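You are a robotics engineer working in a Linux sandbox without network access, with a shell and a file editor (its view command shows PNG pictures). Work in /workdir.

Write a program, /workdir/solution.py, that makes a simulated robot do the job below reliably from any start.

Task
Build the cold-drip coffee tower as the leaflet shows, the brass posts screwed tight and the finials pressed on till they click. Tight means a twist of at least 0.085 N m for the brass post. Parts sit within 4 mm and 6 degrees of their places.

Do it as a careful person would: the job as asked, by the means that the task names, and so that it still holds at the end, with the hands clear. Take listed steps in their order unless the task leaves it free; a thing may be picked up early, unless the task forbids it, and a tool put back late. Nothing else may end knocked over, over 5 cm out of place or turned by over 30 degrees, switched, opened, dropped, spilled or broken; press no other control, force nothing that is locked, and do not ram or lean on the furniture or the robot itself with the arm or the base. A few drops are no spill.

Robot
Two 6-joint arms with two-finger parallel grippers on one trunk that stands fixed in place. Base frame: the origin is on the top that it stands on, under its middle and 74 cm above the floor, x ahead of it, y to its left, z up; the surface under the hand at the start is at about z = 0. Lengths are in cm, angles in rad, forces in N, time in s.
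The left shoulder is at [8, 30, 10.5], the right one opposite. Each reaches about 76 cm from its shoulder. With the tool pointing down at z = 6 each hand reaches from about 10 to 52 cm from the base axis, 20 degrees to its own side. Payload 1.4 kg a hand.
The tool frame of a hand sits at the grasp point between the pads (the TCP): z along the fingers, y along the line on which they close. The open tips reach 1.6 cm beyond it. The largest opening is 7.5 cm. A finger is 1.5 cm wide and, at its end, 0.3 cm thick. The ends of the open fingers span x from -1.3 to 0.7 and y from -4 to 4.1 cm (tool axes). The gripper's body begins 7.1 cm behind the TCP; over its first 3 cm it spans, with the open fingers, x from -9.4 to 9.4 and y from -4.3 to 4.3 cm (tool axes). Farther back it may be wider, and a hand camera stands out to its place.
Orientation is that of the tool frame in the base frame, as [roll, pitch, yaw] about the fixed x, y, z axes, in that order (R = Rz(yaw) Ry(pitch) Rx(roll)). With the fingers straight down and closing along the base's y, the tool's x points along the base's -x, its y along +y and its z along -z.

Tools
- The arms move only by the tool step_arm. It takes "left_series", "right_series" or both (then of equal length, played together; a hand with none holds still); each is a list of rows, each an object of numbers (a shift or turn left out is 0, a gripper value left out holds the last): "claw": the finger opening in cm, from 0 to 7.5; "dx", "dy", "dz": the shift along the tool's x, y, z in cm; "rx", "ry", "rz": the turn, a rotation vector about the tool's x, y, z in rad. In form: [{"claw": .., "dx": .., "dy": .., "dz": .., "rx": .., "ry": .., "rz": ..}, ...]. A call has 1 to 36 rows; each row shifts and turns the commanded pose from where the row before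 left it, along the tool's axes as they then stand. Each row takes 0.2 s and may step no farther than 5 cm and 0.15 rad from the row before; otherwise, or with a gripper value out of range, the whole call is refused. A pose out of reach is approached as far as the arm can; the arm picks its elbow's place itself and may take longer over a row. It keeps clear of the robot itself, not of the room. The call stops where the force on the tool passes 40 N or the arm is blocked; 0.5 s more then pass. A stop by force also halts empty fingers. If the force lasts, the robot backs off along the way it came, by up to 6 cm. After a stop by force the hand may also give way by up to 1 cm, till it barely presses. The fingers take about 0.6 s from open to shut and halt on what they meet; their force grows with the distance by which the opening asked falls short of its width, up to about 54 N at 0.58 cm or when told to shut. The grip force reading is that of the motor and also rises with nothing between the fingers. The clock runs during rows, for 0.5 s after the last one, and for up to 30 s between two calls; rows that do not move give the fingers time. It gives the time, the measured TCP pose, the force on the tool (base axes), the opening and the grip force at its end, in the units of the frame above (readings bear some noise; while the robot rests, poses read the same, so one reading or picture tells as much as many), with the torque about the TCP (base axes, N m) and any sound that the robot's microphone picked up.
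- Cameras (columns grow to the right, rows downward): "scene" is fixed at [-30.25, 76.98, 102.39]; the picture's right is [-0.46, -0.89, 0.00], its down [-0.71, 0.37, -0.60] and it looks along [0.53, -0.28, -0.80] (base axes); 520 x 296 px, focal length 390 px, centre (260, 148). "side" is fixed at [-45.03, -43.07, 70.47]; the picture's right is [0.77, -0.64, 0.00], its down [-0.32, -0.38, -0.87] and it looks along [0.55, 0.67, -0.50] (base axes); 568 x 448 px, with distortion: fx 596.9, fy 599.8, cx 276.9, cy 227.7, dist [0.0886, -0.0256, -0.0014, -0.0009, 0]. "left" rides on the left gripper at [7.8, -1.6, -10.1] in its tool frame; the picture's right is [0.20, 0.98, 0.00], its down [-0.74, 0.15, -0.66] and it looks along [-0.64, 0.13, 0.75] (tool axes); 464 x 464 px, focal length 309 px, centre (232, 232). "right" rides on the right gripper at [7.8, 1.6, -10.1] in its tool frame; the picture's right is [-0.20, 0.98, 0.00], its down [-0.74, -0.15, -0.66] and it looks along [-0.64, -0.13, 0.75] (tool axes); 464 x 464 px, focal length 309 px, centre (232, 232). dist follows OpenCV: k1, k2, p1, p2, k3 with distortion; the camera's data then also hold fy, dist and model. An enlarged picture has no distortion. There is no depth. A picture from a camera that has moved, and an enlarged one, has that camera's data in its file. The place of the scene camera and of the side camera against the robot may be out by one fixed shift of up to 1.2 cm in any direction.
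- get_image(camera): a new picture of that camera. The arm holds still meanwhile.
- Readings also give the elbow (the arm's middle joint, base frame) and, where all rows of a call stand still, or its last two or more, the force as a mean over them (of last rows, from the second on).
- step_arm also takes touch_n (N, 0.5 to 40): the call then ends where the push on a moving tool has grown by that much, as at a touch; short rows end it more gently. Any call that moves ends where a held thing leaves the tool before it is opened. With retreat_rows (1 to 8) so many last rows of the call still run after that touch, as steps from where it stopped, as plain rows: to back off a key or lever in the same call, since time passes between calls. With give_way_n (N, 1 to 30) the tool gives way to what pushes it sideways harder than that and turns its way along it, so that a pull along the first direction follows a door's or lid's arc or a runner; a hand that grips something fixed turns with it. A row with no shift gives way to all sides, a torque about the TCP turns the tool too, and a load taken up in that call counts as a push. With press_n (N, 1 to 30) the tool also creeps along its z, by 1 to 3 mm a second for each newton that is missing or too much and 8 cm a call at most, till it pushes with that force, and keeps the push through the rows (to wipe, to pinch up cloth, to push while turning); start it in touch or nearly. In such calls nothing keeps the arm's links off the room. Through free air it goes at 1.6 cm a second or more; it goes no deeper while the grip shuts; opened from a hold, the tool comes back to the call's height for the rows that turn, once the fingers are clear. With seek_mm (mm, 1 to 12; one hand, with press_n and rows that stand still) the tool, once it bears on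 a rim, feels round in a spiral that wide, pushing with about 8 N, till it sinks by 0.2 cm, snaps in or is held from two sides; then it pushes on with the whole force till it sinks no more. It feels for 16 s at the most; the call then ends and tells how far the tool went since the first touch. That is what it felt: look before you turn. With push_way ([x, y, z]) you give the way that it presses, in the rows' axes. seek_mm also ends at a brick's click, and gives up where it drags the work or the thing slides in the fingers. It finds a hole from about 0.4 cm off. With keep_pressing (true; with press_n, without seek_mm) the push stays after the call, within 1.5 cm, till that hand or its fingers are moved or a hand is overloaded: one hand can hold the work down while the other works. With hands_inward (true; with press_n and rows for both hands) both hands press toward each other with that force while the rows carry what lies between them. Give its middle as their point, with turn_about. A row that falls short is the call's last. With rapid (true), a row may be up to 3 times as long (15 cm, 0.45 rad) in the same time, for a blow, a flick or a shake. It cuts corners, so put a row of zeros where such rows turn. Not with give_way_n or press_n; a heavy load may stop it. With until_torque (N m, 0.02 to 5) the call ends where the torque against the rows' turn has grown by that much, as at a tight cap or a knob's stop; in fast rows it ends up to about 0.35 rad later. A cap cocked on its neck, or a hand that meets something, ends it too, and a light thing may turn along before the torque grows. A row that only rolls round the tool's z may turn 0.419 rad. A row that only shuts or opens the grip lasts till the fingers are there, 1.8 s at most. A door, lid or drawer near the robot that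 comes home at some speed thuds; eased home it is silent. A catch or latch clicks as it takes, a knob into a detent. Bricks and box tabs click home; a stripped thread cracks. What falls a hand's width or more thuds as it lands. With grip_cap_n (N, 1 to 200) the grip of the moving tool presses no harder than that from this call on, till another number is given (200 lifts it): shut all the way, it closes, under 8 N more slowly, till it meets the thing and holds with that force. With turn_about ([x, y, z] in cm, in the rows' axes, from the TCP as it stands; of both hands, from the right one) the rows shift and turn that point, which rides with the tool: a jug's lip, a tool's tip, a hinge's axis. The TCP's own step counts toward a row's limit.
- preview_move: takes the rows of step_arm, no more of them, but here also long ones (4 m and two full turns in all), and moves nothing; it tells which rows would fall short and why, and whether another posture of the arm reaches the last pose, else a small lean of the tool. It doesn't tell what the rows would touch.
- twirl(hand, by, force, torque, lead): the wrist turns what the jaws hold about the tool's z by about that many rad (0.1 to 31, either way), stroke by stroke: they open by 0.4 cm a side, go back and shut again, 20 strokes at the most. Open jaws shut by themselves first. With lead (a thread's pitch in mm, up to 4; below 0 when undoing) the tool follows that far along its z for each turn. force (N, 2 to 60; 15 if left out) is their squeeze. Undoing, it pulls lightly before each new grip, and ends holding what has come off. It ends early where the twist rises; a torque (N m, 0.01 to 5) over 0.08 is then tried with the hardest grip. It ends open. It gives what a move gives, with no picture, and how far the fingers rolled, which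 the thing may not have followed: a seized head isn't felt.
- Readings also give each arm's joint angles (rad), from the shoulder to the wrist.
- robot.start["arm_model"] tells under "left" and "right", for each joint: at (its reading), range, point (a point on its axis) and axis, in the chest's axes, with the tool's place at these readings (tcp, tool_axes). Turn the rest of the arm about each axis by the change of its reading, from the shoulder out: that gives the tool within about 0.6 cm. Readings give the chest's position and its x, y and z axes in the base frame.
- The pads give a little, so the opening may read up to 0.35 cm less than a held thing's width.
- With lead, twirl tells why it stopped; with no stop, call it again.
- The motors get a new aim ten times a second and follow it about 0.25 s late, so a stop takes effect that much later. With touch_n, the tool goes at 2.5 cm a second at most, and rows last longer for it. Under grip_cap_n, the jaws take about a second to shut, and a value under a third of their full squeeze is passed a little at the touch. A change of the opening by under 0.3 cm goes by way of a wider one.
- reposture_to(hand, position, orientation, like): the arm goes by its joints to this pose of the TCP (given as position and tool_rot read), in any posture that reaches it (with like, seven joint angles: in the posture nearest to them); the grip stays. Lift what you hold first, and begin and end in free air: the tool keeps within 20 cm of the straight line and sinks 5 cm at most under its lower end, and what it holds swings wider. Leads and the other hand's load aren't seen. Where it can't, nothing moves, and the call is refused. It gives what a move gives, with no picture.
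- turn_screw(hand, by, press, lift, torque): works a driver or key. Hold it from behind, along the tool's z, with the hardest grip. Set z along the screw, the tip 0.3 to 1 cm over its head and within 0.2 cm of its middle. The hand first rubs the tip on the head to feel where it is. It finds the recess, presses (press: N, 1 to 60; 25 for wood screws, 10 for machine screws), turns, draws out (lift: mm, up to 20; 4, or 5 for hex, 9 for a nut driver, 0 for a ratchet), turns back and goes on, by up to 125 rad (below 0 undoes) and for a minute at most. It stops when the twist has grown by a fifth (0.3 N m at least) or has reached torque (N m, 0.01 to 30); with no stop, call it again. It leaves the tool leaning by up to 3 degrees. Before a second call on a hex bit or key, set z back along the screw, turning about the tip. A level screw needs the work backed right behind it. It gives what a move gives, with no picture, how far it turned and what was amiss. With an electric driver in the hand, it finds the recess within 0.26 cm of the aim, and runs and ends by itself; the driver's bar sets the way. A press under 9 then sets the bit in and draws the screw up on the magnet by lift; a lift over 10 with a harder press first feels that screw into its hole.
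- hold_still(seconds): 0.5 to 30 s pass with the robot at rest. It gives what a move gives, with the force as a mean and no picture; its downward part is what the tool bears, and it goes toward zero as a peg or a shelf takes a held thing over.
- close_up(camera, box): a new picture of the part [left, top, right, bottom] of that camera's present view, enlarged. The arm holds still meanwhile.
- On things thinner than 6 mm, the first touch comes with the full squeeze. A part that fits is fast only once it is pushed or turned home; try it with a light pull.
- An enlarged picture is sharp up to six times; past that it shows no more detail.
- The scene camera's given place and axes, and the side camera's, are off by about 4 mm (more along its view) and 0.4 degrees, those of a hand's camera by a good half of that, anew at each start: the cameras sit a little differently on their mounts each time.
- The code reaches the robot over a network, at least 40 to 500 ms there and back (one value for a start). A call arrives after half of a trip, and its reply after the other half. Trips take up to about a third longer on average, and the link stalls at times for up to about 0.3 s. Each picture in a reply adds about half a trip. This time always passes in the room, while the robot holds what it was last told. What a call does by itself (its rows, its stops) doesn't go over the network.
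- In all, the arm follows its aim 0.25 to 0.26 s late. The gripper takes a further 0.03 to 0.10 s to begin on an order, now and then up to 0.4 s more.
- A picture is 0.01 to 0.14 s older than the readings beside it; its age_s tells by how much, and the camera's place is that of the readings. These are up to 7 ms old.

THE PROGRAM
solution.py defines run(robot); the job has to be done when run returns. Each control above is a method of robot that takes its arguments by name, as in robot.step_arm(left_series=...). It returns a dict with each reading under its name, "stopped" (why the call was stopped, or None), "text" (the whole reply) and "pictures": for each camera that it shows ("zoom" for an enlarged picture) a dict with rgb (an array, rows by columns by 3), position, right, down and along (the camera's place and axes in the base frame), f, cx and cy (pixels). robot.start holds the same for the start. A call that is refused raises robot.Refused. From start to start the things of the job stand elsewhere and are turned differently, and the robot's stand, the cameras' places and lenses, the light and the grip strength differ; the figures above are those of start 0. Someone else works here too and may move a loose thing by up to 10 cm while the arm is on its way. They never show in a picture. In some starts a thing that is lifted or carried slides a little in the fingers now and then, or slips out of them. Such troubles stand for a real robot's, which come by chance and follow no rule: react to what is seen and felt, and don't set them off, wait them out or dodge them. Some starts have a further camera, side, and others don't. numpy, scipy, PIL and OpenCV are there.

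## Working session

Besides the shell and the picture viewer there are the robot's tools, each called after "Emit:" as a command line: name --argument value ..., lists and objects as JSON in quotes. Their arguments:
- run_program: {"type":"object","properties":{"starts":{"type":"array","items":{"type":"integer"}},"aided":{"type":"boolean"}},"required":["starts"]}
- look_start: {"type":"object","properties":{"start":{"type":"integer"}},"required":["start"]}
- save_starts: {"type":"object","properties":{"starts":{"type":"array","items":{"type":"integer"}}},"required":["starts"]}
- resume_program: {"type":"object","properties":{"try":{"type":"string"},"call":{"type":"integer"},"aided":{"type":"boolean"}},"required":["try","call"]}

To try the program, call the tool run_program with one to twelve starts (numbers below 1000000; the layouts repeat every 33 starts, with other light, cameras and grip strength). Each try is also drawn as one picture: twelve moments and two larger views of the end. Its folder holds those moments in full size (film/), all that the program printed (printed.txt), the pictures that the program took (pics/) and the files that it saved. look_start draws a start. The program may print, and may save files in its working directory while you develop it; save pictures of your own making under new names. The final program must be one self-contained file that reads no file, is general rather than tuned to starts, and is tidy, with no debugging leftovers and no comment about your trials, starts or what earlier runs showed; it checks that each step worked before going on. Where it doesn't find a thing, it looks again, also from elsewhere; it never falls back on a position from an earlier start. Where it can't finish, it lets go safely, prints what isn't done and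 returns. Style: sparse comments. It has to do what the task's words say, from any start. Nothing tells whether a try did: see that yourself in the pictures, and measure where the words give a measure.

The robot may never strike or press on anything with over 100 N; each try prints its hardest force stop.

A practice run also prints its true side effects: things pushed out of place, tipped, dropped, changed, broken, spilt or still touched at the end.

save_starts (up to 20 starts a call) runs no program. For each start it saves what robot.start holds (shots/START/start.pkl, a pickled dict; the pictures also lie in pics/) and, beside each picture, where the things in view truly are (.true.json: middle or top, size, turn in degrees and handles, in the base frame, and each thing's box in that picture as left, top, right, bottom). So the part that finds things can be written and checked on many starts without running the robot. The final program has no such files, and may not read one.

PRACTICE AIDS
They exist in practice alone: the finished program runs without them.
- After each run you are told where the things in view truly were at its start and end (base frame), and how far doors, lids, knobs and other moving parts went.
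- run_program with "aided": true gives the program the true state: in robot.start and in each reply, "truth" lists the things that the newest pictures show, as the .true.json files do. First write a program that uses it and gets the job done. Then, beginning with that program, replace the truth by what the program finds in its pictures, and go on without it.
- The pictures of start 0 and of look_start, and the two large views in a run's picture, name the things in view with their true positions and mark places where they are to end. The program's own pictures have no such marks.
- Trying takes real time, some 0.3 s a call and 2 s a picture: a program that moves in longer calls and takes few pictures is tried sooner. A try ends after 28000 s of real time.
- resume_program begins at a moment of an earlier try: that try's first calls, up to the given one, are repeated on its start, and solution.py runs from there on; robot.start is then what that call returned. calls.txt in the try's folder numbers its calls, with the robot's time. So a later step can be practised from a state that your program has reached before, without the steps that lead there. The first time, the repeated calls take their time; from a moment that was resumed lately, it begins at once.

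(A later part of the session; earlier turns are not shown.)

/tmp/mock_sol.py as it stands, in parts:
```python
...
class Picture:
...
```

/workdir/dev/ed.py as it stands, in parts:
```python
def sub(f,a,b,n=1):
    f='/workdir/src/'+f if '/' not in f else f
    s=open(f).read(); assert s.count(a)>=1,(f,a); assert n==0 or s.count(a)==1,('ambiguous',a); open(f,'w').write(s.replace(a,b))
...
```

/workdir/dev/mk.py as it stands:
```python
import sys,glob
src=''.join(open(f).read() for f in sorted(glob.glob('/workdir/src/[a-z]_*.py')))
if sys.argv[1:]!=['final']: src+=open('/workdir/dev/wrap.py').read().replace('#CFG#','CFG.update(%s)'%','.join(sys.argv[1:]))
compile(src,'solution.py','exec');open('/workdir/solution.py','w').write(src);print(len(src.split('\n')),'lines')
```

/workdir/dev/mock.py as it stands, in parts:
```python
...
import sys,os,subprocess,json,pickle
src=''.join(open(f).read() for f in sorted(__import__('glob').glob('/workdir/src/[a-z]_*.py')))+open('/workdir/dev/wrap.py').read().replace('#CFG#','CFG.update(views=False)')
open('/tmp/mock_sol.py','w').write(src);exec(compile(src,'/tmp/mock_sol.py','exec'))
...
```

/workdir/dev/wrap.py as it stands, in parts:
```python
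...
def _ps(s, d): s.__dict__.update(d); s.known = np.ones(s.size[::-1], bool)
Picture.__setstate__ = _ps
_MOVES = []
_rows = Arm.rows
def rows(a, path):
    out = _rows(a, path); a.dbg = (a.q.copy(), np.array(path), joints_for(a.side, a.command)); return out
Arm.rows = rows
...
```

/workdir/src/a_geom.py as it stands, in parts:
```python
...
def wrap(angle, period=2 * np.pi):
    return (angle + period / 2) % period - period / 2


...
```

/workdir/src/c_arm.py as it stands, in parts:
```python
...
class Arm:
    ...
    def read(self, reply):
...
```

```bash
cd /workdir; cat src/g_grip.py; sed -n 1,230p src/h_job.py
```

```text
# ---------------------------------------------------------------- grips and places

# the height of the fingertips over the part's bottom, and its width between them
GRIPS = {
    'brass': (6.4, 1.7), 'black': (6.4, 1.7), 'valve': (7.55, 0.98), 'finial': (0.45, 1.8), 'filter': (2.85, 1.08),
    'collar': (0.8, 5.6), 'spreader': (0.8, 4.8), 'lid': (0.8, 5.8), 'beaker': (6.2, 5.6), 'narrow': (3.7, 4.8),
    'wide': (4.3, 5.8), 'deck': (0.15, 5.2),
}
# heights over the seat: where the part enters something, where it is let go, where it is free; and how far the fingers open
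SEATS = {
    'brass': ([0.82], 0, 6.7, 1.6), 'beaker': ([1.15], 0, 14.0, 0.9), 'collar': ([0.7], 0, 7.3, 0.9),
    'deck': ([2.6], 0, 4.6, 2.0), 'narrow': ([1.55], 0, 5.0, 1.6), 'filter': ([4.8], 0.8, 6.6, 0.6),
    'spreader': ([0.7], 0, 2.8, 1.4), 'black': ([1.6], 0, 6.0, 1.4), 'finial': ([1.2], 0.2, 3.3, 1.4),
    'wide': ([1.75], 0, 5.0, 1.4), 'valve': ([1.7], 0, 7.9, 1.4), 'lid': ([3.2, 0.7], 0, 4.8, 1.4),
}
TIPS = [(-0.6, 0, 1.6), (0.7, 0, 1.6)]
LEANS = np.array([-8, 0, 4, 10, 16, 22, 28, 34, 40, 45, 50, 56]) * DEG
HEADINGS = np.arange(0, 360, 6) * DEG
HOVER, THREAD, TOUCH = 0.45, 0.33, 8


def grip_of(kind, lean, side=0):
    """The tool's pose in the frame of the part. A deck is held by its rim and its middle hole, on either side."""
    M = hand_pose((0, 0, 0), 0, lean)
    return at((-apply(M, PINCH)[0], 4.5 * side, GRIPS[kind][0] - apply(M, TIPS)[:, 2].min())) @ M


def grips_of(kind):
    if kind == 'deck':
        return [(lean, grip_of(kind, lean, side)) for lean in LEANS[1:] for side in (1, -1)]
    return [(lean, grip_of(kind, lean)) for lean in LEANS]


class Place:
    """Where a part rests, given in a parent's frame, and the way up from there."""

    def __init__(self, kind, parent, offset, way=None):
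        self.kind, self.parent, self.offset = kind, parent, np.array(offset, float)
        self.entries, self.floor, self.top, gap = self.way = way or SEATS[kind]
        self.opening, self.plumb = min(GRIPS[kind][1] + gap, OPEN), self.entries[0] + HOVER + 0.1

    def point(self):
        M = self.parent.pose() if self.parent else np.eye(4)
        return np.r_[apply(M, self.offset + UP * self.entries[-1])[:2], apply(M, self.offset)[2]]

    def heights(self):
        stages = np.linspace(self.floor, self.plumb, int(self.plumb / 2) + 2), np.linspace(self.plumb, self.top, int(self.top / 2) + 2)
        return np.r_[stages[0], stages[1][1:]]


def open_way(kind, z, depth):
    """The way up from a place that is not on the tower."""
    return [depth], 0, max(CRUISE + ROOMY - z, HEIGHT[kind] - GRIPS[kind][0] + ROOMY), 2.4


def place_of(part):
    return Place(part.kind, part, (0, 0, 0), part.way or open_way(part.kind, part.position()[2], 1.7 if part.parent else 0.3))


class Station:
    """One way for a hand to hold a part at a place and to rise from it."""

    def __init__(self, space, place, heading, grip, point=None):
        self.space, self.arm, self.place, self.heading, self.grip = space, space.arm, place, heading, grip
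        point, self.heights = place.point() if point is None else point, place.heights()
        M = at(point, heading - heading_of(grip)) @ grip
        self.way, self.cost = space.column(M, point, self.heights, place.plumb), np.inf
        if self.way:
            self.poses, self.top = [pose for pose, _ in self.way], self.way[-1][1]
            q = self.way[0][1]
            self.cost = (5 * max(0.2 - slack(q), 0) + 0.25 * (q[4] ** 2 + q[5] ** 2) + (norm((point - self.arm.foot)[:2]) / 50) ** 2
                         + norm(rotvec(M[:3, :3].T @ self.poses[-1][:3, :3])))
            if place.kind == 'finial' and place.way is SEATS['finial']:
                self.cost += 20 * max(0.06 - slack(pushing(q, space.frames(q), point, 28)), 0)

    def price(self):
        """The cost, with that of passing close to things."""
        rooms = []
        for height, (_, q) in zip(self.heights, self.way or []):
            load = (self.place.kind, inverse(self.grip)) if height > self.place.plumb + 0.5 else None
            rooms.append(self.space.clearance(q, self.place.opening, load))
            if rooms[-1] < 0.1:
                return np.inf
        short = np.maximum(1.4 - np.array(rooms or [0]), 0) ** 2
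        return self.cost + 2 * short.mean() + 2 * short.max()


def stations(space, place, grip, headings):
    """Those that are in reach, by their number among the headings."""
    point = place.point()
    facing = np.abs(wrap(headings - bearing(space.side, point))) < 2.3
    found = {k: Station(space, place, headings[k], grip, point) for k in np.flatnonzero(facing)}
    return {k: station for k, station in found.items() if station.way}


def cheapest(options):
    """Of (extra cost, stations) options, the stations that cost least in all, or None."""
    best, least = None, np.inf
    for bound, extra, chosen in sorted(((extra + sum(s.cost for s in chosen), extra, chosen) for extra, chosen in options),
                                       key=lambda option: option[0]):
        if bound >= least:
            break
        for station in chosen[::-1]:
            bound += station.price - station.cost
            if bound >= least:
                break
        else:
            best, least = chosen, bound
    return best


# ---------------------------------------------------------------- the job

class Builder(Bench):
    def __init__(self, robot):
        super().__init__(robot)
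        self.setbacks = 0

    def whim(self):
        """A random cost, so that what has failed is tried in another way."""
        return 0.4 * self.setbacks * self.rng.random()

    def built(self, kind):
        return [part for part in self.parts if part.kind == kind and part.state == 'built']

    def holder(self):
        return next((arm for arm in self.arms.values() if arm.load), None)

    # -------- planning

    def plan(self, sources, place, arms):
        """The stations at which one hand takes a part from one of the sources and sets it down at place."""
        options, kind = [], place.kind
        for arm in arms:
            there = self.space(arm, [source.parent for source in sources if source.parent and source.parent.way], True)
            heres = [self.space(arm, [source.parent], True) for source in sources]
            for lean, grip in grips_of(kind):
                ends = stations(there, place, grip, yaw_of(self.base.pose()) + HEADINGS)
                extra = 0.5 * ((lean - 22 * DEG) / (25 * DEG)) ** 2 + self.whim()
                for source, here in zip(sources, heres) if ends else []:
                    yaw = yaw_of(source.parent.pose()) if source.parent else 0
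                    for i, start in stations(here, source, grip, yaw + HEADINGS).items():
                        whim = self.whim()
                        options += [(extra + whim, (start, end)) for j, end in ends.items()
                                    if kind != 'deck' or not place.parent or not source.parent or (i - j) % (len(HEADINGS) // 3) == 0]
        return cheapest(options)

    def free_places(self, kind, arms):
        """Clear places on the table, those first that suit these arms best."""
        space = self.space(arms[0], alone=True)
        spots = SPOTS[REACHED] * [1, 1, 0]
        room = np.array([(norm((space.points - spot)[:, :2], axis=1) - space.radii)[space.points[:, 2] < 20].min() for spot in spots])
        inside = (spots[:, :2] @ space.fence[:, :2].T + space.fence[:, 2]).max(1) < 2 - RADIUS[kind]
        cost = sum(((norm((spots - arm.foot)[:, :2], axis=1) - 30) / 12) ** 2 for arm in arms) - np.minimum(room - RADIUS[kind], 7) / 2
        order = [k for k in np.argsort(cost) if inside[k] and room[k] > RADIUS[kind] + 2]
        return [Place(kind, None, spots[k], open_way(kind, 0, 0.3)) for k in order[:14]]

    def plan_relay(self, sources, seat):
        """The first leg by way of a place on the table, where no one grip serves."""
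        arms = list(self.arms.values())
        for place in self.free_places(seat.kind, arms):
            if (first := self.plan(sources, place, arms)) and self.plan([place], seat, arms):
                return first
        raise Trouble(f'no way to carry the {seat.kind}')

    def plan_delivery(self, arm, place):
        grip, yaw = inverse(arm.load.relative()), yaw_of(self.base.pose())
        headings = yaw + (heading_of(grip) + np.arange(3) * 120 * DEG if place.kind == 'deck' and place.parent else HEADINGS)
        best = cheapest([(self.whim(), [end]) for end in stations(self.space(arm, alone=True), place, grip, headings).values()])
        return best and best[0]

    # -------- taking

    def approach(self, station):
        arm = station.arm
        self.make_way(self.other(arm), [station.place.point(), arm.position(), station.poses[-1][:3, 3]])
        self.go(arm, station.top, None if arm.load else station.place.opening)

    def rise(self, arm, place):
        """Lifts the hand out of the column over a place."""
        lowest = apply(arm.pose(), TIPS)[:, 2].min() - GRIPS[place.kind][0]
        pivot = np.r_[place.point()[:2], lowest]
        done = lowest - place.point()[2]
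        space = self.space(arm, spare=0.0)
        for top in np.arange(place.top - done, 0.3, -1.0):
            way = space.column(arm.pose(), pivot, np.linspace(0, top, int(top) + 2)[1:], place.plumb - done - 0.3)
            if way:
                self.follow(arm, [pose for pose, _ in way], step=2.0)
                return

    def reach_round(self, station):
        """Brings the open fingers round the part, once it is seen to be where it was thought."""
        arm, part, point = station.arm, station.place.parent, station.place.point()
        self.approach(station)
        self.look(arm)
        if not part.matched:
            self.doubt(part)
            raise Trouble(f'the {part.kind} is not where it was')
        station = Station(self.space(arm, [part], spare=0.02), station.place, station.heading, station.grip)
        if part.kind != station.place.kind or norm(part.position() - point) > 1.5 or station.price == np.inf:
            raise Trouble(f'the {station.place.kind} has to be taken in another way')
        try:
            self.follow(arm, station.poses[::-1], step=1.8, rest=1)
        except Blocked:
            self.rise(arm, station.place)
            raise

    def take(self, station):
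        arm, place, part = station.arm, station.place, station.place.parent
        self.reach_round(station)
        self.claw(arm, 0, 25 if part.kind in GLASSES else 200)
        if not -0.5 < arm.width - GRIPS[part.kind][1] < 0.35:
            self.claw(arm, place.opening)
            self.rise(arm, place)
            self.doubt(part)
            raise Trouble(f'the fingers missed the {part.kind}')
        place = Place(part.kind, None, place.point(), place.way)
        if part.kind == 'deck' and 1 < part.position()[2] < 2:
            self.rests.append(np.c_[part.position()[:2] + np.vstack([circle(r, 12) for r in (1.5, 3.5, 5.5)]), np.full(36, 1.4)])
        self.in_rack.pop(part, None)
        part.attach(arm)
        part.loosen([0.07, 0.3, 0.07, 1 * DEG, 1 * DEG, 1 * DEG], at(PINCH))
        middle = apply(part.relative(), station.grip[:3, 3] * [0, 0, 1])
        if part.kind != 'deck':
            self.est.measure(part.motion_against(arm, arm.pose() @ at(middle))[1:2], [-middle[1]], [0.05])
        arm.load, part.state, part.width, part.way = part, 'held', arm.width, None
        self.rise(arm, place)

    # -------- setting down

    def hold_pose(self, station, height, shift=(0, 0), turn=0.0):
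        """The pose of the tool at which its load is upright at that height over the place."""
        place, grip = station.place, inverse(station.arm.load.relative())
        yaw = station.heading - heading_of(grip)
        if place.kind == 'deck' and place.parent:
            yaw += wrap(yaw_of(self.base.pose()) - yaw, 120 * DEG)
        return at(place.point() + (*shift, height), yaw + turn) @ grip

    def height_over(self, station):
        """The height of the load over the place, with what the arm bends under a push."""
        return (station.arm.load.position() - station.place.point())[2] + 0.02 * max(station.arm.force[2] - 3, 0)

    def look_closely(self, arm, part, place):
        radius = RADIUS[part.kind] + 1.5
        ring = np.c_[circle(radius, 8), np.zeros(8)]
        return self.look(arm, np.vstack([ring + part.position() + UP * min(HEIGHT[part.kind], 4), ring + place.point()]))

    def line_up(self, station, height, shift):
        arm, part = station.arm, station.arm.load
        for attempt in range(4):
            self.follow(arm, [self.hold_pose(station, height, shift)], step=1.0, rest=1)
            self.look_closely(arm, part, station.place)
            self.see_load(arm)
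            wanted = self.hold_pose(station, height, shift) @ part.relative()
            points = np.c_[BOLTS, np.zeros(3)] if part.kind == 'deck' else np.zeros((1, 3))
            miss = apply(wanted, points) - apply(part.pose(), points)
            if norm(miss[:, :2], axis=1).max() < 0.07 + 0.02 * attempt + 0.04 * (len(points) > 1) and tilt_of(part.pose()) < 1.5 * DEG:
                return

    def see_load(self, arm):
        if not arm.load.matched:
            arm.load.loosen(SLIDE, at(PINCH))
            self.look(arm)
            if not arm.load.matched:
                raise Trouble(f'the {arm.load.kind} is not seen in the fingers')

    def lower(self, station, floor, shift):
        """Lowers the load in short steps till it bears on something. Tells whether it got down to that height."""
        arm, goal = station.arm, self.height_over(station)
        while goal > floor - 0.2:
            near = any(goal - 1.0 < z < goal + 0.3 for z in station.place.entries + [floor])
            goal = max(goal - (0.35 if near else 0.8), floor - 0.2)
            self.follow(arm, [self.hold_pose(station, goal, shift)], step=0.5, free=False, rest=1)
            if arm.force[2] > TOUCH:
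                return self.height_over(station) < floor + 0.33
        return True

    def twist(self, station, shift):
        """Turns the load to and fro while it bears lightly, so that it finds its hole."""
        height = self.height_over(station) - 0.3
        poses = [self.hold_pose(station, height, shift, turn) for turn in (0, -0.1, -0.2, -0.1, 0, 0.1, 0.2, 0.1, 0)]
        self.follow(station.arm, poses, step=1.0, turn=0.08, free=False, rest=1)

    def insert(self, station):
        entries, floor = station.place.entries, station.place.floor
        for entry, below in zip(entries, [entry + HOVER for entry in entries[1:]] + [floor]):
            for shift in np.vstack([np.zeros((2, 2)), circle(0.12, 4)[[0, 2, 1, 3]] @ rz(station.heading)[:2, :2].T]):
                self.line_up(station, entry + HOVER, shift)
                if self.lower(station, below, shift):
                    break
                if RADIUS[station.place.kind] < 1:
                    self.twist(station, shift)
                    if self.lower(station, below, shift):
                        break
            else:
                raise Trouble(f'the {station.place.kind} does not go in')

    def press_home(self, arm, since):
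        """Pushes the load straight down, harder and harder, till it clicks."""
        for force in range(10, 46, 4):
            if 'click' in self.heard[since:] or norm(arm.force) > 34:
                break
            self.play(arm, [pushing(arm.q, arm.frames(), arm.load.position(), force)], step=8, free=False, rest=2)
        if 'click' not in self.heard[since:]:
            raise Trouble('the finial did not click')

    def set_down(self, station):
        arm, place, part = station.arm, station.place, station.arm.load
        self.approach(station)
        self.look(arm)
        self.see_load(arm)
        if place.parent and not any(other.matched for other in self.parts if other.state == 'built'):
            self.find_tower(arm)
            raise Trouble('the tower is not where it was')
        station = Station(self.space(arm, spare=0.02), place, station.heading, inverse(part.relative()))
        if not station.way:
            raise Trouble(f'the {part.kind} has to be set down in another way')
        since = len(self.heard)
        try:
            above = [pose for pose, height in zip(station.poses, station.heights) if height > place.plumb + 0.01]
            self.follow(arm, above[::-1], step=1.8)
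            if place.parent:
                self.insert(station)
            else:
                self.line_up(station, HOVER + 0.3, (0, 0))
                self.lower(station, -0.05, (0, 0))
            if part.kind == 'finial' and place.parent:
                self.press_home(arm, since)
            if arm.force[2] > TOUCH:
                self.follow(arm, [self.hold_pose(station, self.height_over(station) - 0.05)], step=0.5, free=False, rest=1)
            yaw = yaw_of(part.pose())
            self.claw(arm, place.opening)
            arm.load, part.state = None, 'loose'
            if place.parent:
                self.base.loosen(spread(0.03, 0, 0, 0.2))
                part.way = place.way
                part.reset(place.parent, at(place.offset, yaw - yaw_of(place.parent.pose())), spread(0.15, 0.35, 2.5, 1))
            else:
                part.reset(None, at(place.offset, yaw), spread(0.2, 0.03, 0.3, 1.5))
```

```bash
cd /workdir; sed -n 230,440p src/h_job.py
```

```text
                part.reset(None, at(place.offset, yaw), spread(0.2, 0.03, 0.3, 1.5))
        finally:
            self.rise(arm, place)
        return part

    def find_tower(self, arm):
        self.base.loosen(spread(4, 0, 0, 8))
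        for _ in range(3):
            self.look(arm)
            if self.base.matched:
                return
            self.peek([arm], apply(self.base.pose(), SURFACE['base'][::7]), None, 60)

    def confirm(self, arm, part, place):
        """Checks by sight that a part sits in its place."""
        for attempt in range(3):
            if attempt:
                self.peek([arm], apply(part.pose(), SURFACE[part.kind][::7]), None, 45)
            else:
                self.look(arm)
            M = part.relative()
            miss = M[:3, 3] - place.offset
            if part.matched and part.parent is place.parent and norm(miss[:2]) < 0.36 and abs(miss[2]) < 0.3 and tilt_of(M) < 4 * DEG:
                return
        if part.state == 'built':
            part.state = 'loose'
        if not part.matched:
            self.lose(part)
        raise Trouble(f'the {part.kind} does not sit in its place')

    def settle(self, part, place, slack_):
        """Takes into the estimate that a part rests in its place."""
        M = part.relative()
        miss = np.r_[M[:3, 3] - place.offset, np.cross(UP, M[:3, 2])[:2]]
        G = part.motion_against(place.parent, place.parent.pose() @ at(M[:3, 3]))[:5]
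        self.est.measure(G, -miss, spread(slack_, 0.05, 0.4, 0)[:5])

    # -------- screwing

    def plan_strokes(self, post):
        """The station from which the post can be turned farthest, and the headings of a stroke."""
        best, least, place = None, np.inf, place_of(post)
        for arm in self.arms.values():
            space, point = self.space(arm, [post], True), place.point()
            for lean in LEANS[1:8]:
                run, grip, extra = [], grip_of('brass', lean), 1.5 * lean + self.whim() + norm((point - arm.foot)[:2]) / 50
                for heading in bearing(arm.side, point) + np.arange(120, -121, -10) * DEG if extra - 3.6 < least else []:
                    q = space.aim(at(point, heading) @ grip)
                    run = run + [heading] if q is not None and slack(q) > 0.1 and space.clearance(q, place.opening) > 0.8 else []
                    cost = extra - min(len(run) * 10 * DEG, 3.6)
                    if len(run) > 4 and cost < least:
                        start = cheapest([(0.3 * (run[0] - h), [Station(space, place, h, grip)]) for h in run[::2]])
                        if start:
                            best, least = (start[0], np.array(run)), cost
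        if not best:
            raise Trouble('no way to turn the brass post')
        return best

    def tighten(self, post):
        """Turns the post stroke by stroke till it stops the hand twice running."""
        station, sweep = self.plan_strokes(post)
        arm, place, stops = station.arm, station.place, 0

        def heading():
            return sweep.mean() + wrap(heading_of(arm.pose()) - sweep.mean())

        def turn_to(goal, sink=0.0, turn=0.135, **options):
            headings = np.linspace(heading(), goal, int(abs(goal - heading()) / 0.15) + 2)[1:]
            return self.follow(arm, [at(place.point() - UP * sink, h) @ station.grip for h in headings], 4, turn, **options)

        self.reach_round(station)
        try:
            for _ in range(int(45 / np.ptp(sweep)) + 4):
                if stops == 0 or heading() - sweep[-1] < 0.8:
                    turn_to(min(sweep[0], sweep[-1] + 1.2) if stops else sweep[0])
                self.claw(arm, 0, 200)
                if arm.width < 1.2:
                    raise Trouble('the fingers missed the brass post')
                before = heading()
                stopped = turn_to(sweep[-1], 0.12, 0.06 if stops else 0.135, free=False, until_torque=0.16 if stops else 0.12)
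                post.turned += before - heading()
                stops = 0 if not stopped else stops + 1 if before - heading() < 0.6 else 1
                self.claw(arm, place.opening)
                if stops > 1 and post.turned > 14 or stops > 4:
                    return arm
            raise Trouble('the brass post does not get tight')
        finally:
            if arm.width < place.opening - 0.5:
                self.claw(arm, place.opening)
            turn_to(station.heading)
            self.rise(arm, place)

    # -------- the steps

    def put_aside(self, arm):
        for place in self.free_places(arm.load.kind, [arm]):
            if station := self.plan_delivery(arm, place):
                return self.set_down(station)
        raise Trouble(f'no place to put the {arm.load.kind} down')

    def fetch(self, seat):
        """Gets a part for the seat into a hand that can set it there."""
        def loose():
            return [part for part in self.parts if part.kind == seat.kind and part.state == 'loose']

        for _ in range(3):
            self.search(lambda: loose() and not any(part.ever_seen and part.kind == seat.kind for part in self.missing()))
            sources = [place_of(part) for part in [part for part in loose() if part.way] or loose()]
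            start, end = self.plan(sources, seat, self.arms.values()) or self.plan_relay(sources, seat)
            self.take(start)
            if end.place is seat:
                return
            self.set_down(self.plan_delivery(start.arm, end.place) or end)
        raise Trouble(f'no way to carry the {seat.kind}')

    def fit(self, seat):
        """Carries out one step of the leaflet, with new attempts where something goes wrong."""
        self.setbacks, part = 0, None
        while True:
            try:
                if not part or part.state != 'built':
                    if not self.holder():
                        self.fetch(seat)
                    arm = self.holder()
                    station = self.plan_delivery(arm, seat)
                    if not station or self.setbacks % 4 == 3 and seat.kind != 'valve':
                        self.put_aside(arm)
                        raise Trouble(f'the {seat.kind} has to be taken anew')
                    part = self.set_down(station)
                    part.state = 'built'
                    self.confirm(arm, part, seat)
                if part.kind == 'brass':
                    arm, home = self.tighten(part), Place(seat.kind, self.base, seat.offset - UP * THREAD)
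                    part.reset(self.base, at(home.offset), spread(0.05, 0.3, 0.5, 0))
                    self.base.loosen(spread(0.1, 0, 0, 1))
                    self.confirm(arm, part, home)
                    return self.settle(part, home, 0.02)
                return self.settle(part, seat, 0.1)
            except Trouble as trouble:
                self.setbacks += 1
                if self.setbacks > 9:
                    raise
                print(f'{trouble}; trying again')

    def farthest_first(self, points):
        foot = min((arm.foot for arm in self.arms.values()), key=lambda foot: norm(foot - self.base.position()))
        return np.argsort([-norm((point - foot)[:2]) for point in points])

    def seat_for(self, kind):
        """The next free seat for that kind of part."""
        if kind == 'brass':
            seats = [Place(kind, self.base, (*xy, 2.4 + THREAD)) for xy in BOLTS]
        elif kind == 'deck':
            seats = [Place(kind, self.base, (0, 0, 21.4 if self.built(kind) else 11.6))]
        else:
            below, z = RESTS_ON[kind]
            parents = sorted(self.built(below), key=lambda part: -part.position()[2])
            seats = [Place(kind, parent, (0, 0, z)) for parent in (parents if kind in ('black', 'finial') else parents[:1])]
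        seats = [seat for seat in seats if all(norm(part.position() - seat.point()) > 2 for part in self.built(kind))]
        return seats[self.farthest_first([seat.point() for seat in seats])[0]]

    def find_studs(self):
        for _ in range(6):
            if self.base.sharpest < 0.11:
                self.base.state = 'built'
                return
            self.search(lambda: self.base.state != 'missing')
            self.peek(self.arms.values(), np.c_[circle(6, 6), np.zeros(6)] + self.base.middle(), None, 36)
        raise Trouble('the studs of the base are not seen')

    def leave(self):
        """Lets go of whatever is held and takes both hands away from the tower."""
        for arm in self.arms.values():
            with contextlib.suppress(Trouble):
                if arm.load:
                    self.put_aside(arm)
            with contextlib.suppress(Trouble):
                self.make_way(arm, [self.base.position()])


RESTS_ON = {
    'beaker': ('base', 1.25), 'collar': ('beaker', 6.7), 'narrow': ('deck', -0.55), 'filter': ('narrow', 1.8),
    'spreader': ('narrow', 5.9), 'black': ('brass', 10.2), 'finial': ('black', 9.8), 'wide': ('deck', -0.75),
    'valve': ('wide', 0.3), 'lid': ('wide', 6.5),
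}
LEAFLET = [*['brass'] * 3, 'beaker', 'collar', 'deck', 'narrow', 'filter', 'spreader', *['black'] * 3, 'deck', *['finial'] * 3,
           'wide', 'valve', 'lid']


def run(robot):
    builder, steps = Builder(robot), list(LEAFLET)
    try:
        builder.survey()
        builder.find_studs()
        while steps:
            builder.fit(builder.seat_for(steps[0]))
            steps.pop(0)
    except (Trouble, robot.Refused) as trouble:
        print(f'Stopped: {trouble}. Not done: {", ".join(steps)}.')
    builder.leave()
```

```bash
cd /workdir; python - <<'E'
exec(open('/workdir/dev/ed.py').read())
sub('dev/wrap.py',"Picture.__setstate__ = _ps\n","Picture.__setstate__ = _ps\ndef _pc(s):\n    o = Picture.__new__(Picture); o.__dict__.update(s.__dict__); return o\nPicture.__copy__ = _pc\n")
E
cat dev/ed.py; python dev/mk.py until=6; cat dev/mock.py; cat dev/off.py
```

```text
def sub(f,a,b,n=1):
    f='/workdir/src/'+f if '/' not in f else f
    s=open(f).read(); assert s.count(a)>=1,(f,a); assert n==0 or s.count(a)==1,('ambiguous',a); open(f,'w').write(s.replace(a,b))
def between(f,a,b,new):
    f='/workdir/src/'+f if '/' not in f else f
    s=open(f).read(); assert s.count(a)==1,(f,a,s.count(a)); i=s.index(a); j=s.index(b,i+len(a)) if b else len(s); open(f,'w').write(s[:i]+new+s[j:])
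2097 lines
"""kinematic dry run: python dev/mock.py S [S..]; layouts from data/lay/S.pkl (survey) or my/layouts.json"""
import sys,os,subprocess,json,pickle
src=''.join(open(f).read() for f in sorted(__import__('glob').glob('/workdir/src/[a-z]_*.py')))+open('/workdir/dev/wrap.py').read().replace('#CFG#','CFG.update(views=False)')
open('/tmp/mock_sol.py','w').write(src);exec(compile(src,'/tmp/mock_sol.py','exec'))
class Refused(Exception): pass
class R:
    Refused=Refused
    def __init__(s,S):
        s.start=pickle.load(open(f'/workdir/shots/{S}/start.pkl','rb'));s.t=0
        s.M={k:frame(Rotation.from_euler('xyz',s.start[k+'_tool_rot']).as_matrix(),s.start[k+'_position']) for k in SIDES};s.w={k:7.5 for k in SIDES};s.turn=0
    def step_arm(s,**kw):
        out=dict(s.start,stopped=None,text='');b=s.b
        for k in SIDES:
            rows=kw.get(k+'_series',[]);assert len(rows)<=36
            for r in rows:
                d=np.array([r.get(a,0.) for a in('dx','dy','dz','rx','ry','rz')]);assert norm(d[:3])<=5 and norm(d[3:])<=0.15
                if 'until_torque' in kw:
                    s.turn+=norm(d[3:])
                    if s.turn>20.6: out['stopped']='torque';break
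                s.M[k]=s.M[k]@frame(rot(d[3:]),d[:3]);s.t+=0.2
                assert slack(joints_for(k,s.M[k]))>-0.03,(k,joints_for(k,s.M[k]))
                if 'claw' in r:
                    s.w[k]=r['claw']
                    if r['claw']==0: s.w[k]=GRIPS[min([p for p in b.parts if p.kind in GRIPS and (p.state=='loose' or p.kind=='brass')],key=lambda p:norm(p.position()+UP*GRIPS[p.kind][0]-b.arms[k].position())-(4.4 if p.kind=='deck' else 0)).kind][1]
            if b.arms[k].load and b.arms[k].load.kind=='brass': s.turn=0
            q=joints_for(k,s.M[k]);g=SIDES[k]
            out.update({k+'_position':list(s.M[k][:3,3].round(2)),k+'_tool_rot':list(Rotation.from_matrix(s.M[k][:3,:3]).as_euler('xyz')),k+'_width':s.w[k],k+'_joint angles':[-g*q[0],q[1],0,q[2]+np.pi/2,q[3],g*q[4]+np.pi/2,-g*q[5]]})
            out[k+'_position']=[float(v) for v in out[k+'_position']]
            if b.arms[k].load and b.arms[k].load.kind=='finial': out['text']='click'
        s.t+=0.5;out['time_s']=round(s.t,1)
        return out
    def get_image(s,camera): return dict(pictures={camera:s.start['pictures'][camera]})
    def close_up(s,camera,box): return dict(pictures={'zoom':s.start['pictures'][camera]})
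def study(b,name,data):
    for p in b.parts: p.matched=True
    return {}
Bench.study=study
FRICTION[:]=0;BACKLASH[0]=1e-9
_settle=Builder.settle
def layout(S):
    f=f'/workdir/data/lay/{S}.pkl'
    if os.path.exists(f): return pickle.load(open(f,'rb'))
    L=[(_NAMES[t['name']],at((*t['centre'][:2],t['foot_top_z'][0]),np.radians(t['yaw']+90))) for t in json.load(open('/workdir/my/layouts.json'))[str(S)] if t['name'] in _NAMES]
    return L+[('base',at((36.6,37,0))),('brass',at((17.5,55.4,0.8))),('finial',at((50,30,0))),('finial',at((22,10,0))),('rack',at((15.4,52.4,0),np.radians(105)))]
def survey(b):
    b.robot.r.b=b
    for kind,M in layout(S):
        p=b.rack if kind=='rack' else next(p for p in b.parts if p.kind==kind and p.state=='missing')
        p.reset(None,M,spread(.05,.03,.1,.1));p.state='loose';p.ever_seen=True;p.sharpest=0.05
    for p in b.in_rack: p.attach(b.rack)
    for arm in b.arms.values(): b.play(arm,[arm.q-(0,0.22,0,0,0,0)],claw=OPEN)
Bench.survey=survey
for S in map(int,sys.argv[1:]):
    os.makedirs(f'/tmp/mock{S}',exist_ok=True);os.chdir(f'/tmp/mock{S}');_LOG[0]=None
    _print(S,end=' ');run(R(S))
import sys,json,pickle,glob,time,os
for f in sorted(glob.glob('/workdir/src/[a-z]_*.py')): exec(compile(open(f).read(),f,'exec'))
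np.set_printoptions(precision=3,suppress=True,linewidth=190)
NAMES={'tall glass beaker':'beaker','beaker collar':'collar','narrow coffee glass':'narrow','stemmed steel filter':'filter','steel drip spreader':'spreader','wide water glass':'wide','wooden water lid':'lid','brass drip valve':'valve','round deck':'deck','black post':'black','brass post':'brass','brass finial':'finial'}
def canon(side,q):
    s=SIDES[side];return np.array([-s*q[0],q[1],q[3]-np.pi/2,q[4],s*(q[5]-np.pi/2),-s*q[6]])
def campose(p): return frame(np.array([p['right'],p['down'],p['along']]).T,p['position'])
def loadrun(run):
    L=pickle.load(open(f'/workdir/data/{run}/log.pkl','rb'));out=[]
    fs=[f for f in sorted(glob.glob(f'/workdir/data/{run}/pics/*.png')) if not f.split('/')[-1].startswith('000')]
    es=[e for e in L if e['r']['pics']];assert len(fs)==len(es)
    truth={}
    for e,f in zip(es,fs):
        d=dict(list(e['r']['pics'].values())[0]);d['rgb']=cv2.imread(f)[:,:,::-1].copy();d['cam']=e['kw']['camera'];d['tag']=e['tag'];d['file']=f;d['last']=e['last']
        d['q']={s:canon(s,e['last'][s+'_joint angles']) for s in SIDES};d['w']={s:e['last'][s+'_width'] for s in SIDES};out.append(d)
        for t in e['r'].get('truth') or []:
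            k=NAMES.get(t['name'],t['name'])
            if not any(k==a[0] and np.hypot(a[1]-t['centre'][0],a[2]-t['centre'][1])<1 for a in truth): truth[(k,*t['centre'][:2])]=t
    return out,truth
def draw(pic,lines,sc=2,blocks=()):
    im=cv2.resize(pic.rgb[:,:,::-1],None,fx=sc,fy=sc,interpolation=cv2.INTER_CUBIC)
    im=np.ascontiguousarray(np.clip(255*(np.clip(im,0,255)/255.)**0.75,0,255).astype(np.uint8))
    for l in lines:
        if l.picture is not pic: continue
        for x,y in l.uv: cv2.circle(im,(int((x*sc-.5)*16),int((y*sc-.5)*16)),10,(0,255,0) if l.quality>.3 else (0,0,255),-1,cv2.LINE_AA,4)
        cv2.putText(im,'%s %.2f'%(l.part.kind[:4],l.quality),tuple(int(v) for v in l.uv.max(0)*sc),0,0.4,(255,255,0),1)
    for b,M in blocks:
        uv,z=pic.project(apply(M,b.corners))
        if z.min()>1: cv2.polylines(im,[cv2.convexHull((uv*sc).astype(np.int32))],True,(255,0,255),1)
    return im
def blocks_of(d): return [p for s in SIDES for p in arm_blocks(s,links(s,d['q'][s]),d['w'][s])]+[(b,np.eye(4)) for b in MAST]
```

Emit:
run_program --starts '[0,1,3,4]' --aided true

```text
start 0: the program ran to its end; ended at 598 s after 240 calls; force stops 0; side effects: none; picture: runs/020_start0/film.png
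truly, at the start (base frame, cm): tall glass beaker middle [45.0, 17.7, 3.7], turned -52.0 degrees; beaker collar middle [9.2, 7.0, 0.9], turned -1.0 degrees; narrow coffee glass middle [24.2, -3.6, 3.3], turned 74.0 degrees; stemmed steel filter middle [36.9, -0.5, 1.9], turned -89.0 degrees; steel drip spreader middle [26.6, 19.1, 0.9], turned -132.0 degrees; wide water glass middle [34.6, 8.7, 3.6], turned -28.0 degrees; wooden water lid middle [20.7, 29.1, 0.9], turned 51.0 degrees; brass drip valve middle [13.1, 60.9, 5.8], turned -75.0 degrees; round deck middle [36.1, 60.1, 1.9], turned -111.0 degrees; round deck middle [42.1, 76.0, 1.9], turned -111.0 degrees; black post middle [14.9, 43.3, 6.3], turned -75.0 degrees; black post middle [13.5, 48.6, 6.3], turned -75.0 degrees; black post middle [12.1, 53.9, 6.3], turned -75.0 degrees; brass post middle [20.3, 44.8, 6.7], turned -75.0 degrees; brass finial middle [35.5, 25.3, 1.1], turned -102.0 degrees; brass post middle [18.9, 50.1, 6.7], turned -75.0 degrees
truly, at the end (base frame, cm): tall glass beaker middle [36.3, 36.9, 4.9], turned -34.0 degrees; beaker collar middle [36.4, 36.9, 8.8], turned 172.0 degrees; narrow coffee glass middle [24.2, -3.6, 3.3], turned 74.0 degrees; stemmed steel filter middle [36.9, -0.5, 1.9], turned -89.0 degrees; steel drip spreader middle [26.6, 19.1, 0.9], turned -132.0 degrees; wide water glass middle [34.6, 8.7, 3.6], turned -28.0 degrees; wooden water lid middle [20.7, 29.1, 0.9], turned 51.0 degrees; brass drip valve middle [13.1, 60.9, 5.8], turned -75.0 degrees; round deck middle [36.3, 36.9, 12.1], turned -90.0 degrees; round deck middle [42.1, 76.0, 1.9], turned -111.0 degrees; black post middle [14.9, 43.3, 6.3], turned -75.0 degrees; black post middle [13.5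, 48.6, 6.3], turned -75.0 degrees; black post middle [12.1, 53.9, 6.3], turned -75.0 degrees; brass post middle [41.9, 37.0, 8.3], turned -102.0 degrees; brass finial middle [35.5, 25.3, 1.1], turned -102.0 degrees; brass post middle [33.7, 41.7, 8.3], turned -90.0 degrees
steps 6 calls 240 pics 45 cpu 41

start 1: the program ran to its end; ended at 124 s after 66 calls; force stops 0; side effects: none; picture: runs/020_start1/film.png
truly, at the start (base frame, cm): tall glass beaker middle [50.5, 21.7, 3.7], turned -16.0 degrees; beaker collar middle [22.2, -13.9, 0.9], turned -6.0 degrees; narrow coffee glass middle [56.7, 0.0, 3.3], turned 110.0 degrees; stemmed steel filter middle [21.0, 4.4, 1.9], turned -23.0 degrees; steel drip spreader middle [47.9, -22.6, 0.9], turned 9.0 degrees; wide water glass middle [10.4, 1.0, 3.6], turned -130.0 degrees; wooden water lid middle [42.9, 1.1, 0.9], turned 125.0 degrees; brass drip valve middle [29.4, 50.7, 5.8], turned -91.0 degrees; round deck middle [44.1, 37.7, 1.9], turned -94.0 degrees; round deck middle [45.1, 54.7, 1.9], turned -94.0 degrees; black post middle [26.2, 33.3, 6.3], turned -91.0 degrees; black post middle [26.3, 38.8, 6.3], turned -91.0 degrees; black post middle [26.5, 44.3, 6.3], turned -91.0 degrees; brass post middle [31.8, 33.2, 6.7], turned -91.0 degrees; brass post middle [31.9, 38.7, 6.7], turned -91.0 degrees; brass finial middle [15.0, 19.3, 1.1], turned 8.0 degrees
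truly, at the end (base frame, cm): tall glass beaker middle [50.5, 21.7, 3.7], turned -16.0 degrees; beaker collar middle [22.2, -13.9, 0.9], turned -6.0 degrees; narrow coffee glass middle [56.7, 0.0, 3.3], turned 110.0 degrees; stemmed steel filter middle [21.0, 4.4, 1.9], turned -23.0 degrees; steel drip spreader middle [47.9, -22.6, 0.9], turned 9.0 degrees; wide water glass middle [10.4, 1.0, 3.6], turned -130.0 degrees; wooden water lid middle [42.9, 1.1, 0.9], turned 125.0 degrees; round deck middle [44.1, 37.7, 1.9], turned -94.0 degrees; round deck middle [45.1, 54.7, 1.9], turned -94.0 degrees; black post middle [26.2, 33.3, 6.3], turned -91.0 degrees; black post middle [26.3, 38.8, 6.3], turned -91.0 degrees; black post middle [26.5, 44.3, 6.3], turned -91.0 degrees; brass post middle [31.8, 33.2, 6.7], turned -91.0 degrees; brass post middle [31.9, 38.7, 6.7], turned -91.0 degrees; brass finial middle [15.0, 19.3, 1.1], turned 8.0 degrees; brass post middle [32.1, 44.2, 6.7], turned -91.0 degrees
Stopped: not found: collar
steps 0 calls 66 pics 41 cpu 47

start 3: the program ran to its end; ended at 611 s after 282 calls; force stops 0; side effects: none; picture: runs/020_start3/film.png
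truly, at the start (base frame, cm): tall glass beaker middle [53.6, -12.3, 3.7], turned -70.0 degrees; beaker collar middle [19.0, -22.8, 0.9], turned 169.0 degrees; narrow coffee glass middle [9.6, -48.2, 3.3], turned 134.0 degrees; stemmed steel filter middle [54.4, -37.8, 1.9], turned 161.0 degrees; steel drip spreader middle [28.4, -35.0, 0.9], turned 175.0 degrees; wide water glass middle [52.1, -23.0, 3.6], turned 141.0 degrees; wooden water lid middle [22.9, -47.7, 0.9], turned 89.0 degrees; brass drip valve middle [26.9, 20.3, 5.8], turned -97.0 degrees; round deck middle [43.4, 7.2, 1.9], turned -92.0 degrees; round deck middle [44.0, 24.2, 1.9], turned -92.0 degrees; black post middle [22.1, 3.3, 6.3], turned -97.0 degrees; black post middle [22.7, 8.7, 6.3], turned -97.0 degrees; black post middle [23.3, 14.2, 6.3], turned -97.0 degrees; brass post middle [27.6, 2.6, 6.7], turned -97.0 degrees; brass finial middle [18.9, -15.1, 1.1], turned 30.0 degrees; brass post middle [28.3, 8.1, 6.7], turned -97.0 degrees
truly, at the end (base frame, cm): tall glass beaker middle [36.4, -13.0, 4.9], turned -64.0 degrees; beaker collar middle [36.4, -13.0, 8.8], turned 169.0 degrees; narrow coffee glass middle [9.6, -48.2, 3.3], turned 134.0 degrees; stemmed steel filter middle [54.4, -37.8, 1.9], turned 161.0 degrees; steel drip spreader middle [28.4, -35.0, 0.9], turned 175.0 degrees; wide water glass middle [52.1, -23.0, 3.6], turned 141.0 degrees; wooden water lid middle [22.9, -47.7, 0.9], turned 89.0 degrees; brass drip valve middle [26.9, 20.3, 5.8], turned -97.0 degrees; round deck middle [36.4, -12.9, 12.1], turned -90.0 degrees; round deck middle [44.0, 24.2, 1.9], turned -92.0 degrees; black post middle [22.1, 3.3, 6.3], turned -97.0 degrees; black post middle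 [22.7, 8.7, 6.3], turned -97.0 degrees; black post middle [23.3, 14.2, 6.3], turned -97.0 degrees; brass post middle [41.9, -13.0, 8.3], turned -143.0 degrees; brass finial middle [18.9, -15.1, 1.1], turned 30.0 degrees; brass post middle [33.7, -17.8, 8.3], turned -133.0 degrees
steps 6 calls 282 pics 65 cpu 61

start 4: the program ran to its end; ended at 630 s after 260 calls; force stops 0; side effects: none; picture: runs/020_start4/film.png
truly, at the start (base frame, cm): tall glass beaker middle [7.8, -11.4, 3.7], turned 8.0 degrees; beaker collar middle [13.1, 1.7, 0.9], turned 120.0 degrees; narrow coffee glass middle [51.4, -9.1, 3.3], turned 139.0 degrees; stemmed steel filter middle [37.1, -15.7, 1.9], turned 81.0 degrees; steel drip spreader middle [19.1, -41.8, 0.9], turned 136.0 degrees; wide water glass middle [47.7, -31.7, 3.6], turned -148.0 degrees; wooden water lid middle [45.0, -22.1, 0.9], turned 173.0 degrees; brass drip valve middle [21.8, 27.7, 5.8], turned -97.0 degrees; round deck middle [38.7, 17.6, 1.9], turned -107.0 degrees; round deck middle [43.6, 33.9, 1.9], turned -107.0 degrees; black post middle [17.0, 10.6, 6.3], turned -97.0 degrees; black post middle [17.7, 16.0, 6.3], turned -97.0 degrees; black post middle [18.3, 21.5, 6.3], turned -97.0 degrees; brass post middle [22.6, 9.9, 6.7], turned -97.0 degrees; brass post middle [23.2, 15.4, 6.7], turned -97.0 degrees; brass finial middle [22.0, 4.0, 1.1], turned -73.0 degrees
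truly, at the end (base frame, cm): tall glass beaker middle [36.4, -3.0, 4.9], turned -23.0 degrees; beaker collar middle [36.4, -3.0, 8.8], turned -173.0 degrees; narrow coffee glass middle [51.4, -9.1, 3.3], turned 139.0 degrees; stemmed steel filter middle [37.1, -15.7, 1.9], turned 81.0 degrees; steel drip spreader middle [19.1, -41.8, 0.9], turned 136.0 degrees; wide water glass middle [47.7, -31.7, 3.6], turned -148.0 degrees; wooden water lid middle [45.0, -22.1, 0.9], turned 173.0 degrees; brass drip valve middle [21.8, 27.6, 5.8], turned -97.0 degrees; round deck middle [36.3, -3.1, 12.1], turned -91.0 degrees; round deck middle [43.6, 33.8, 1.9], turned -107.0 degrees; black post middle [17.0, 10.6, 6.3], turned -97.0 degrees; black post middle [17.7, 16.0, 6.3], turned -97.0 degrees; black post middle [18.3, 21.5, 6.3], turned -97.0 degrees; brass post middle [33.6, -7.7, 8.3], turned -95.0 degrees; brass post middle [41.9, -3.1, 8.3], turned -114.0 degrees; brass finial middle [22.0, 4.0, 1.1], turned -73.0 degrees
steps 6 calls 260 pics 50 cpu 45
```

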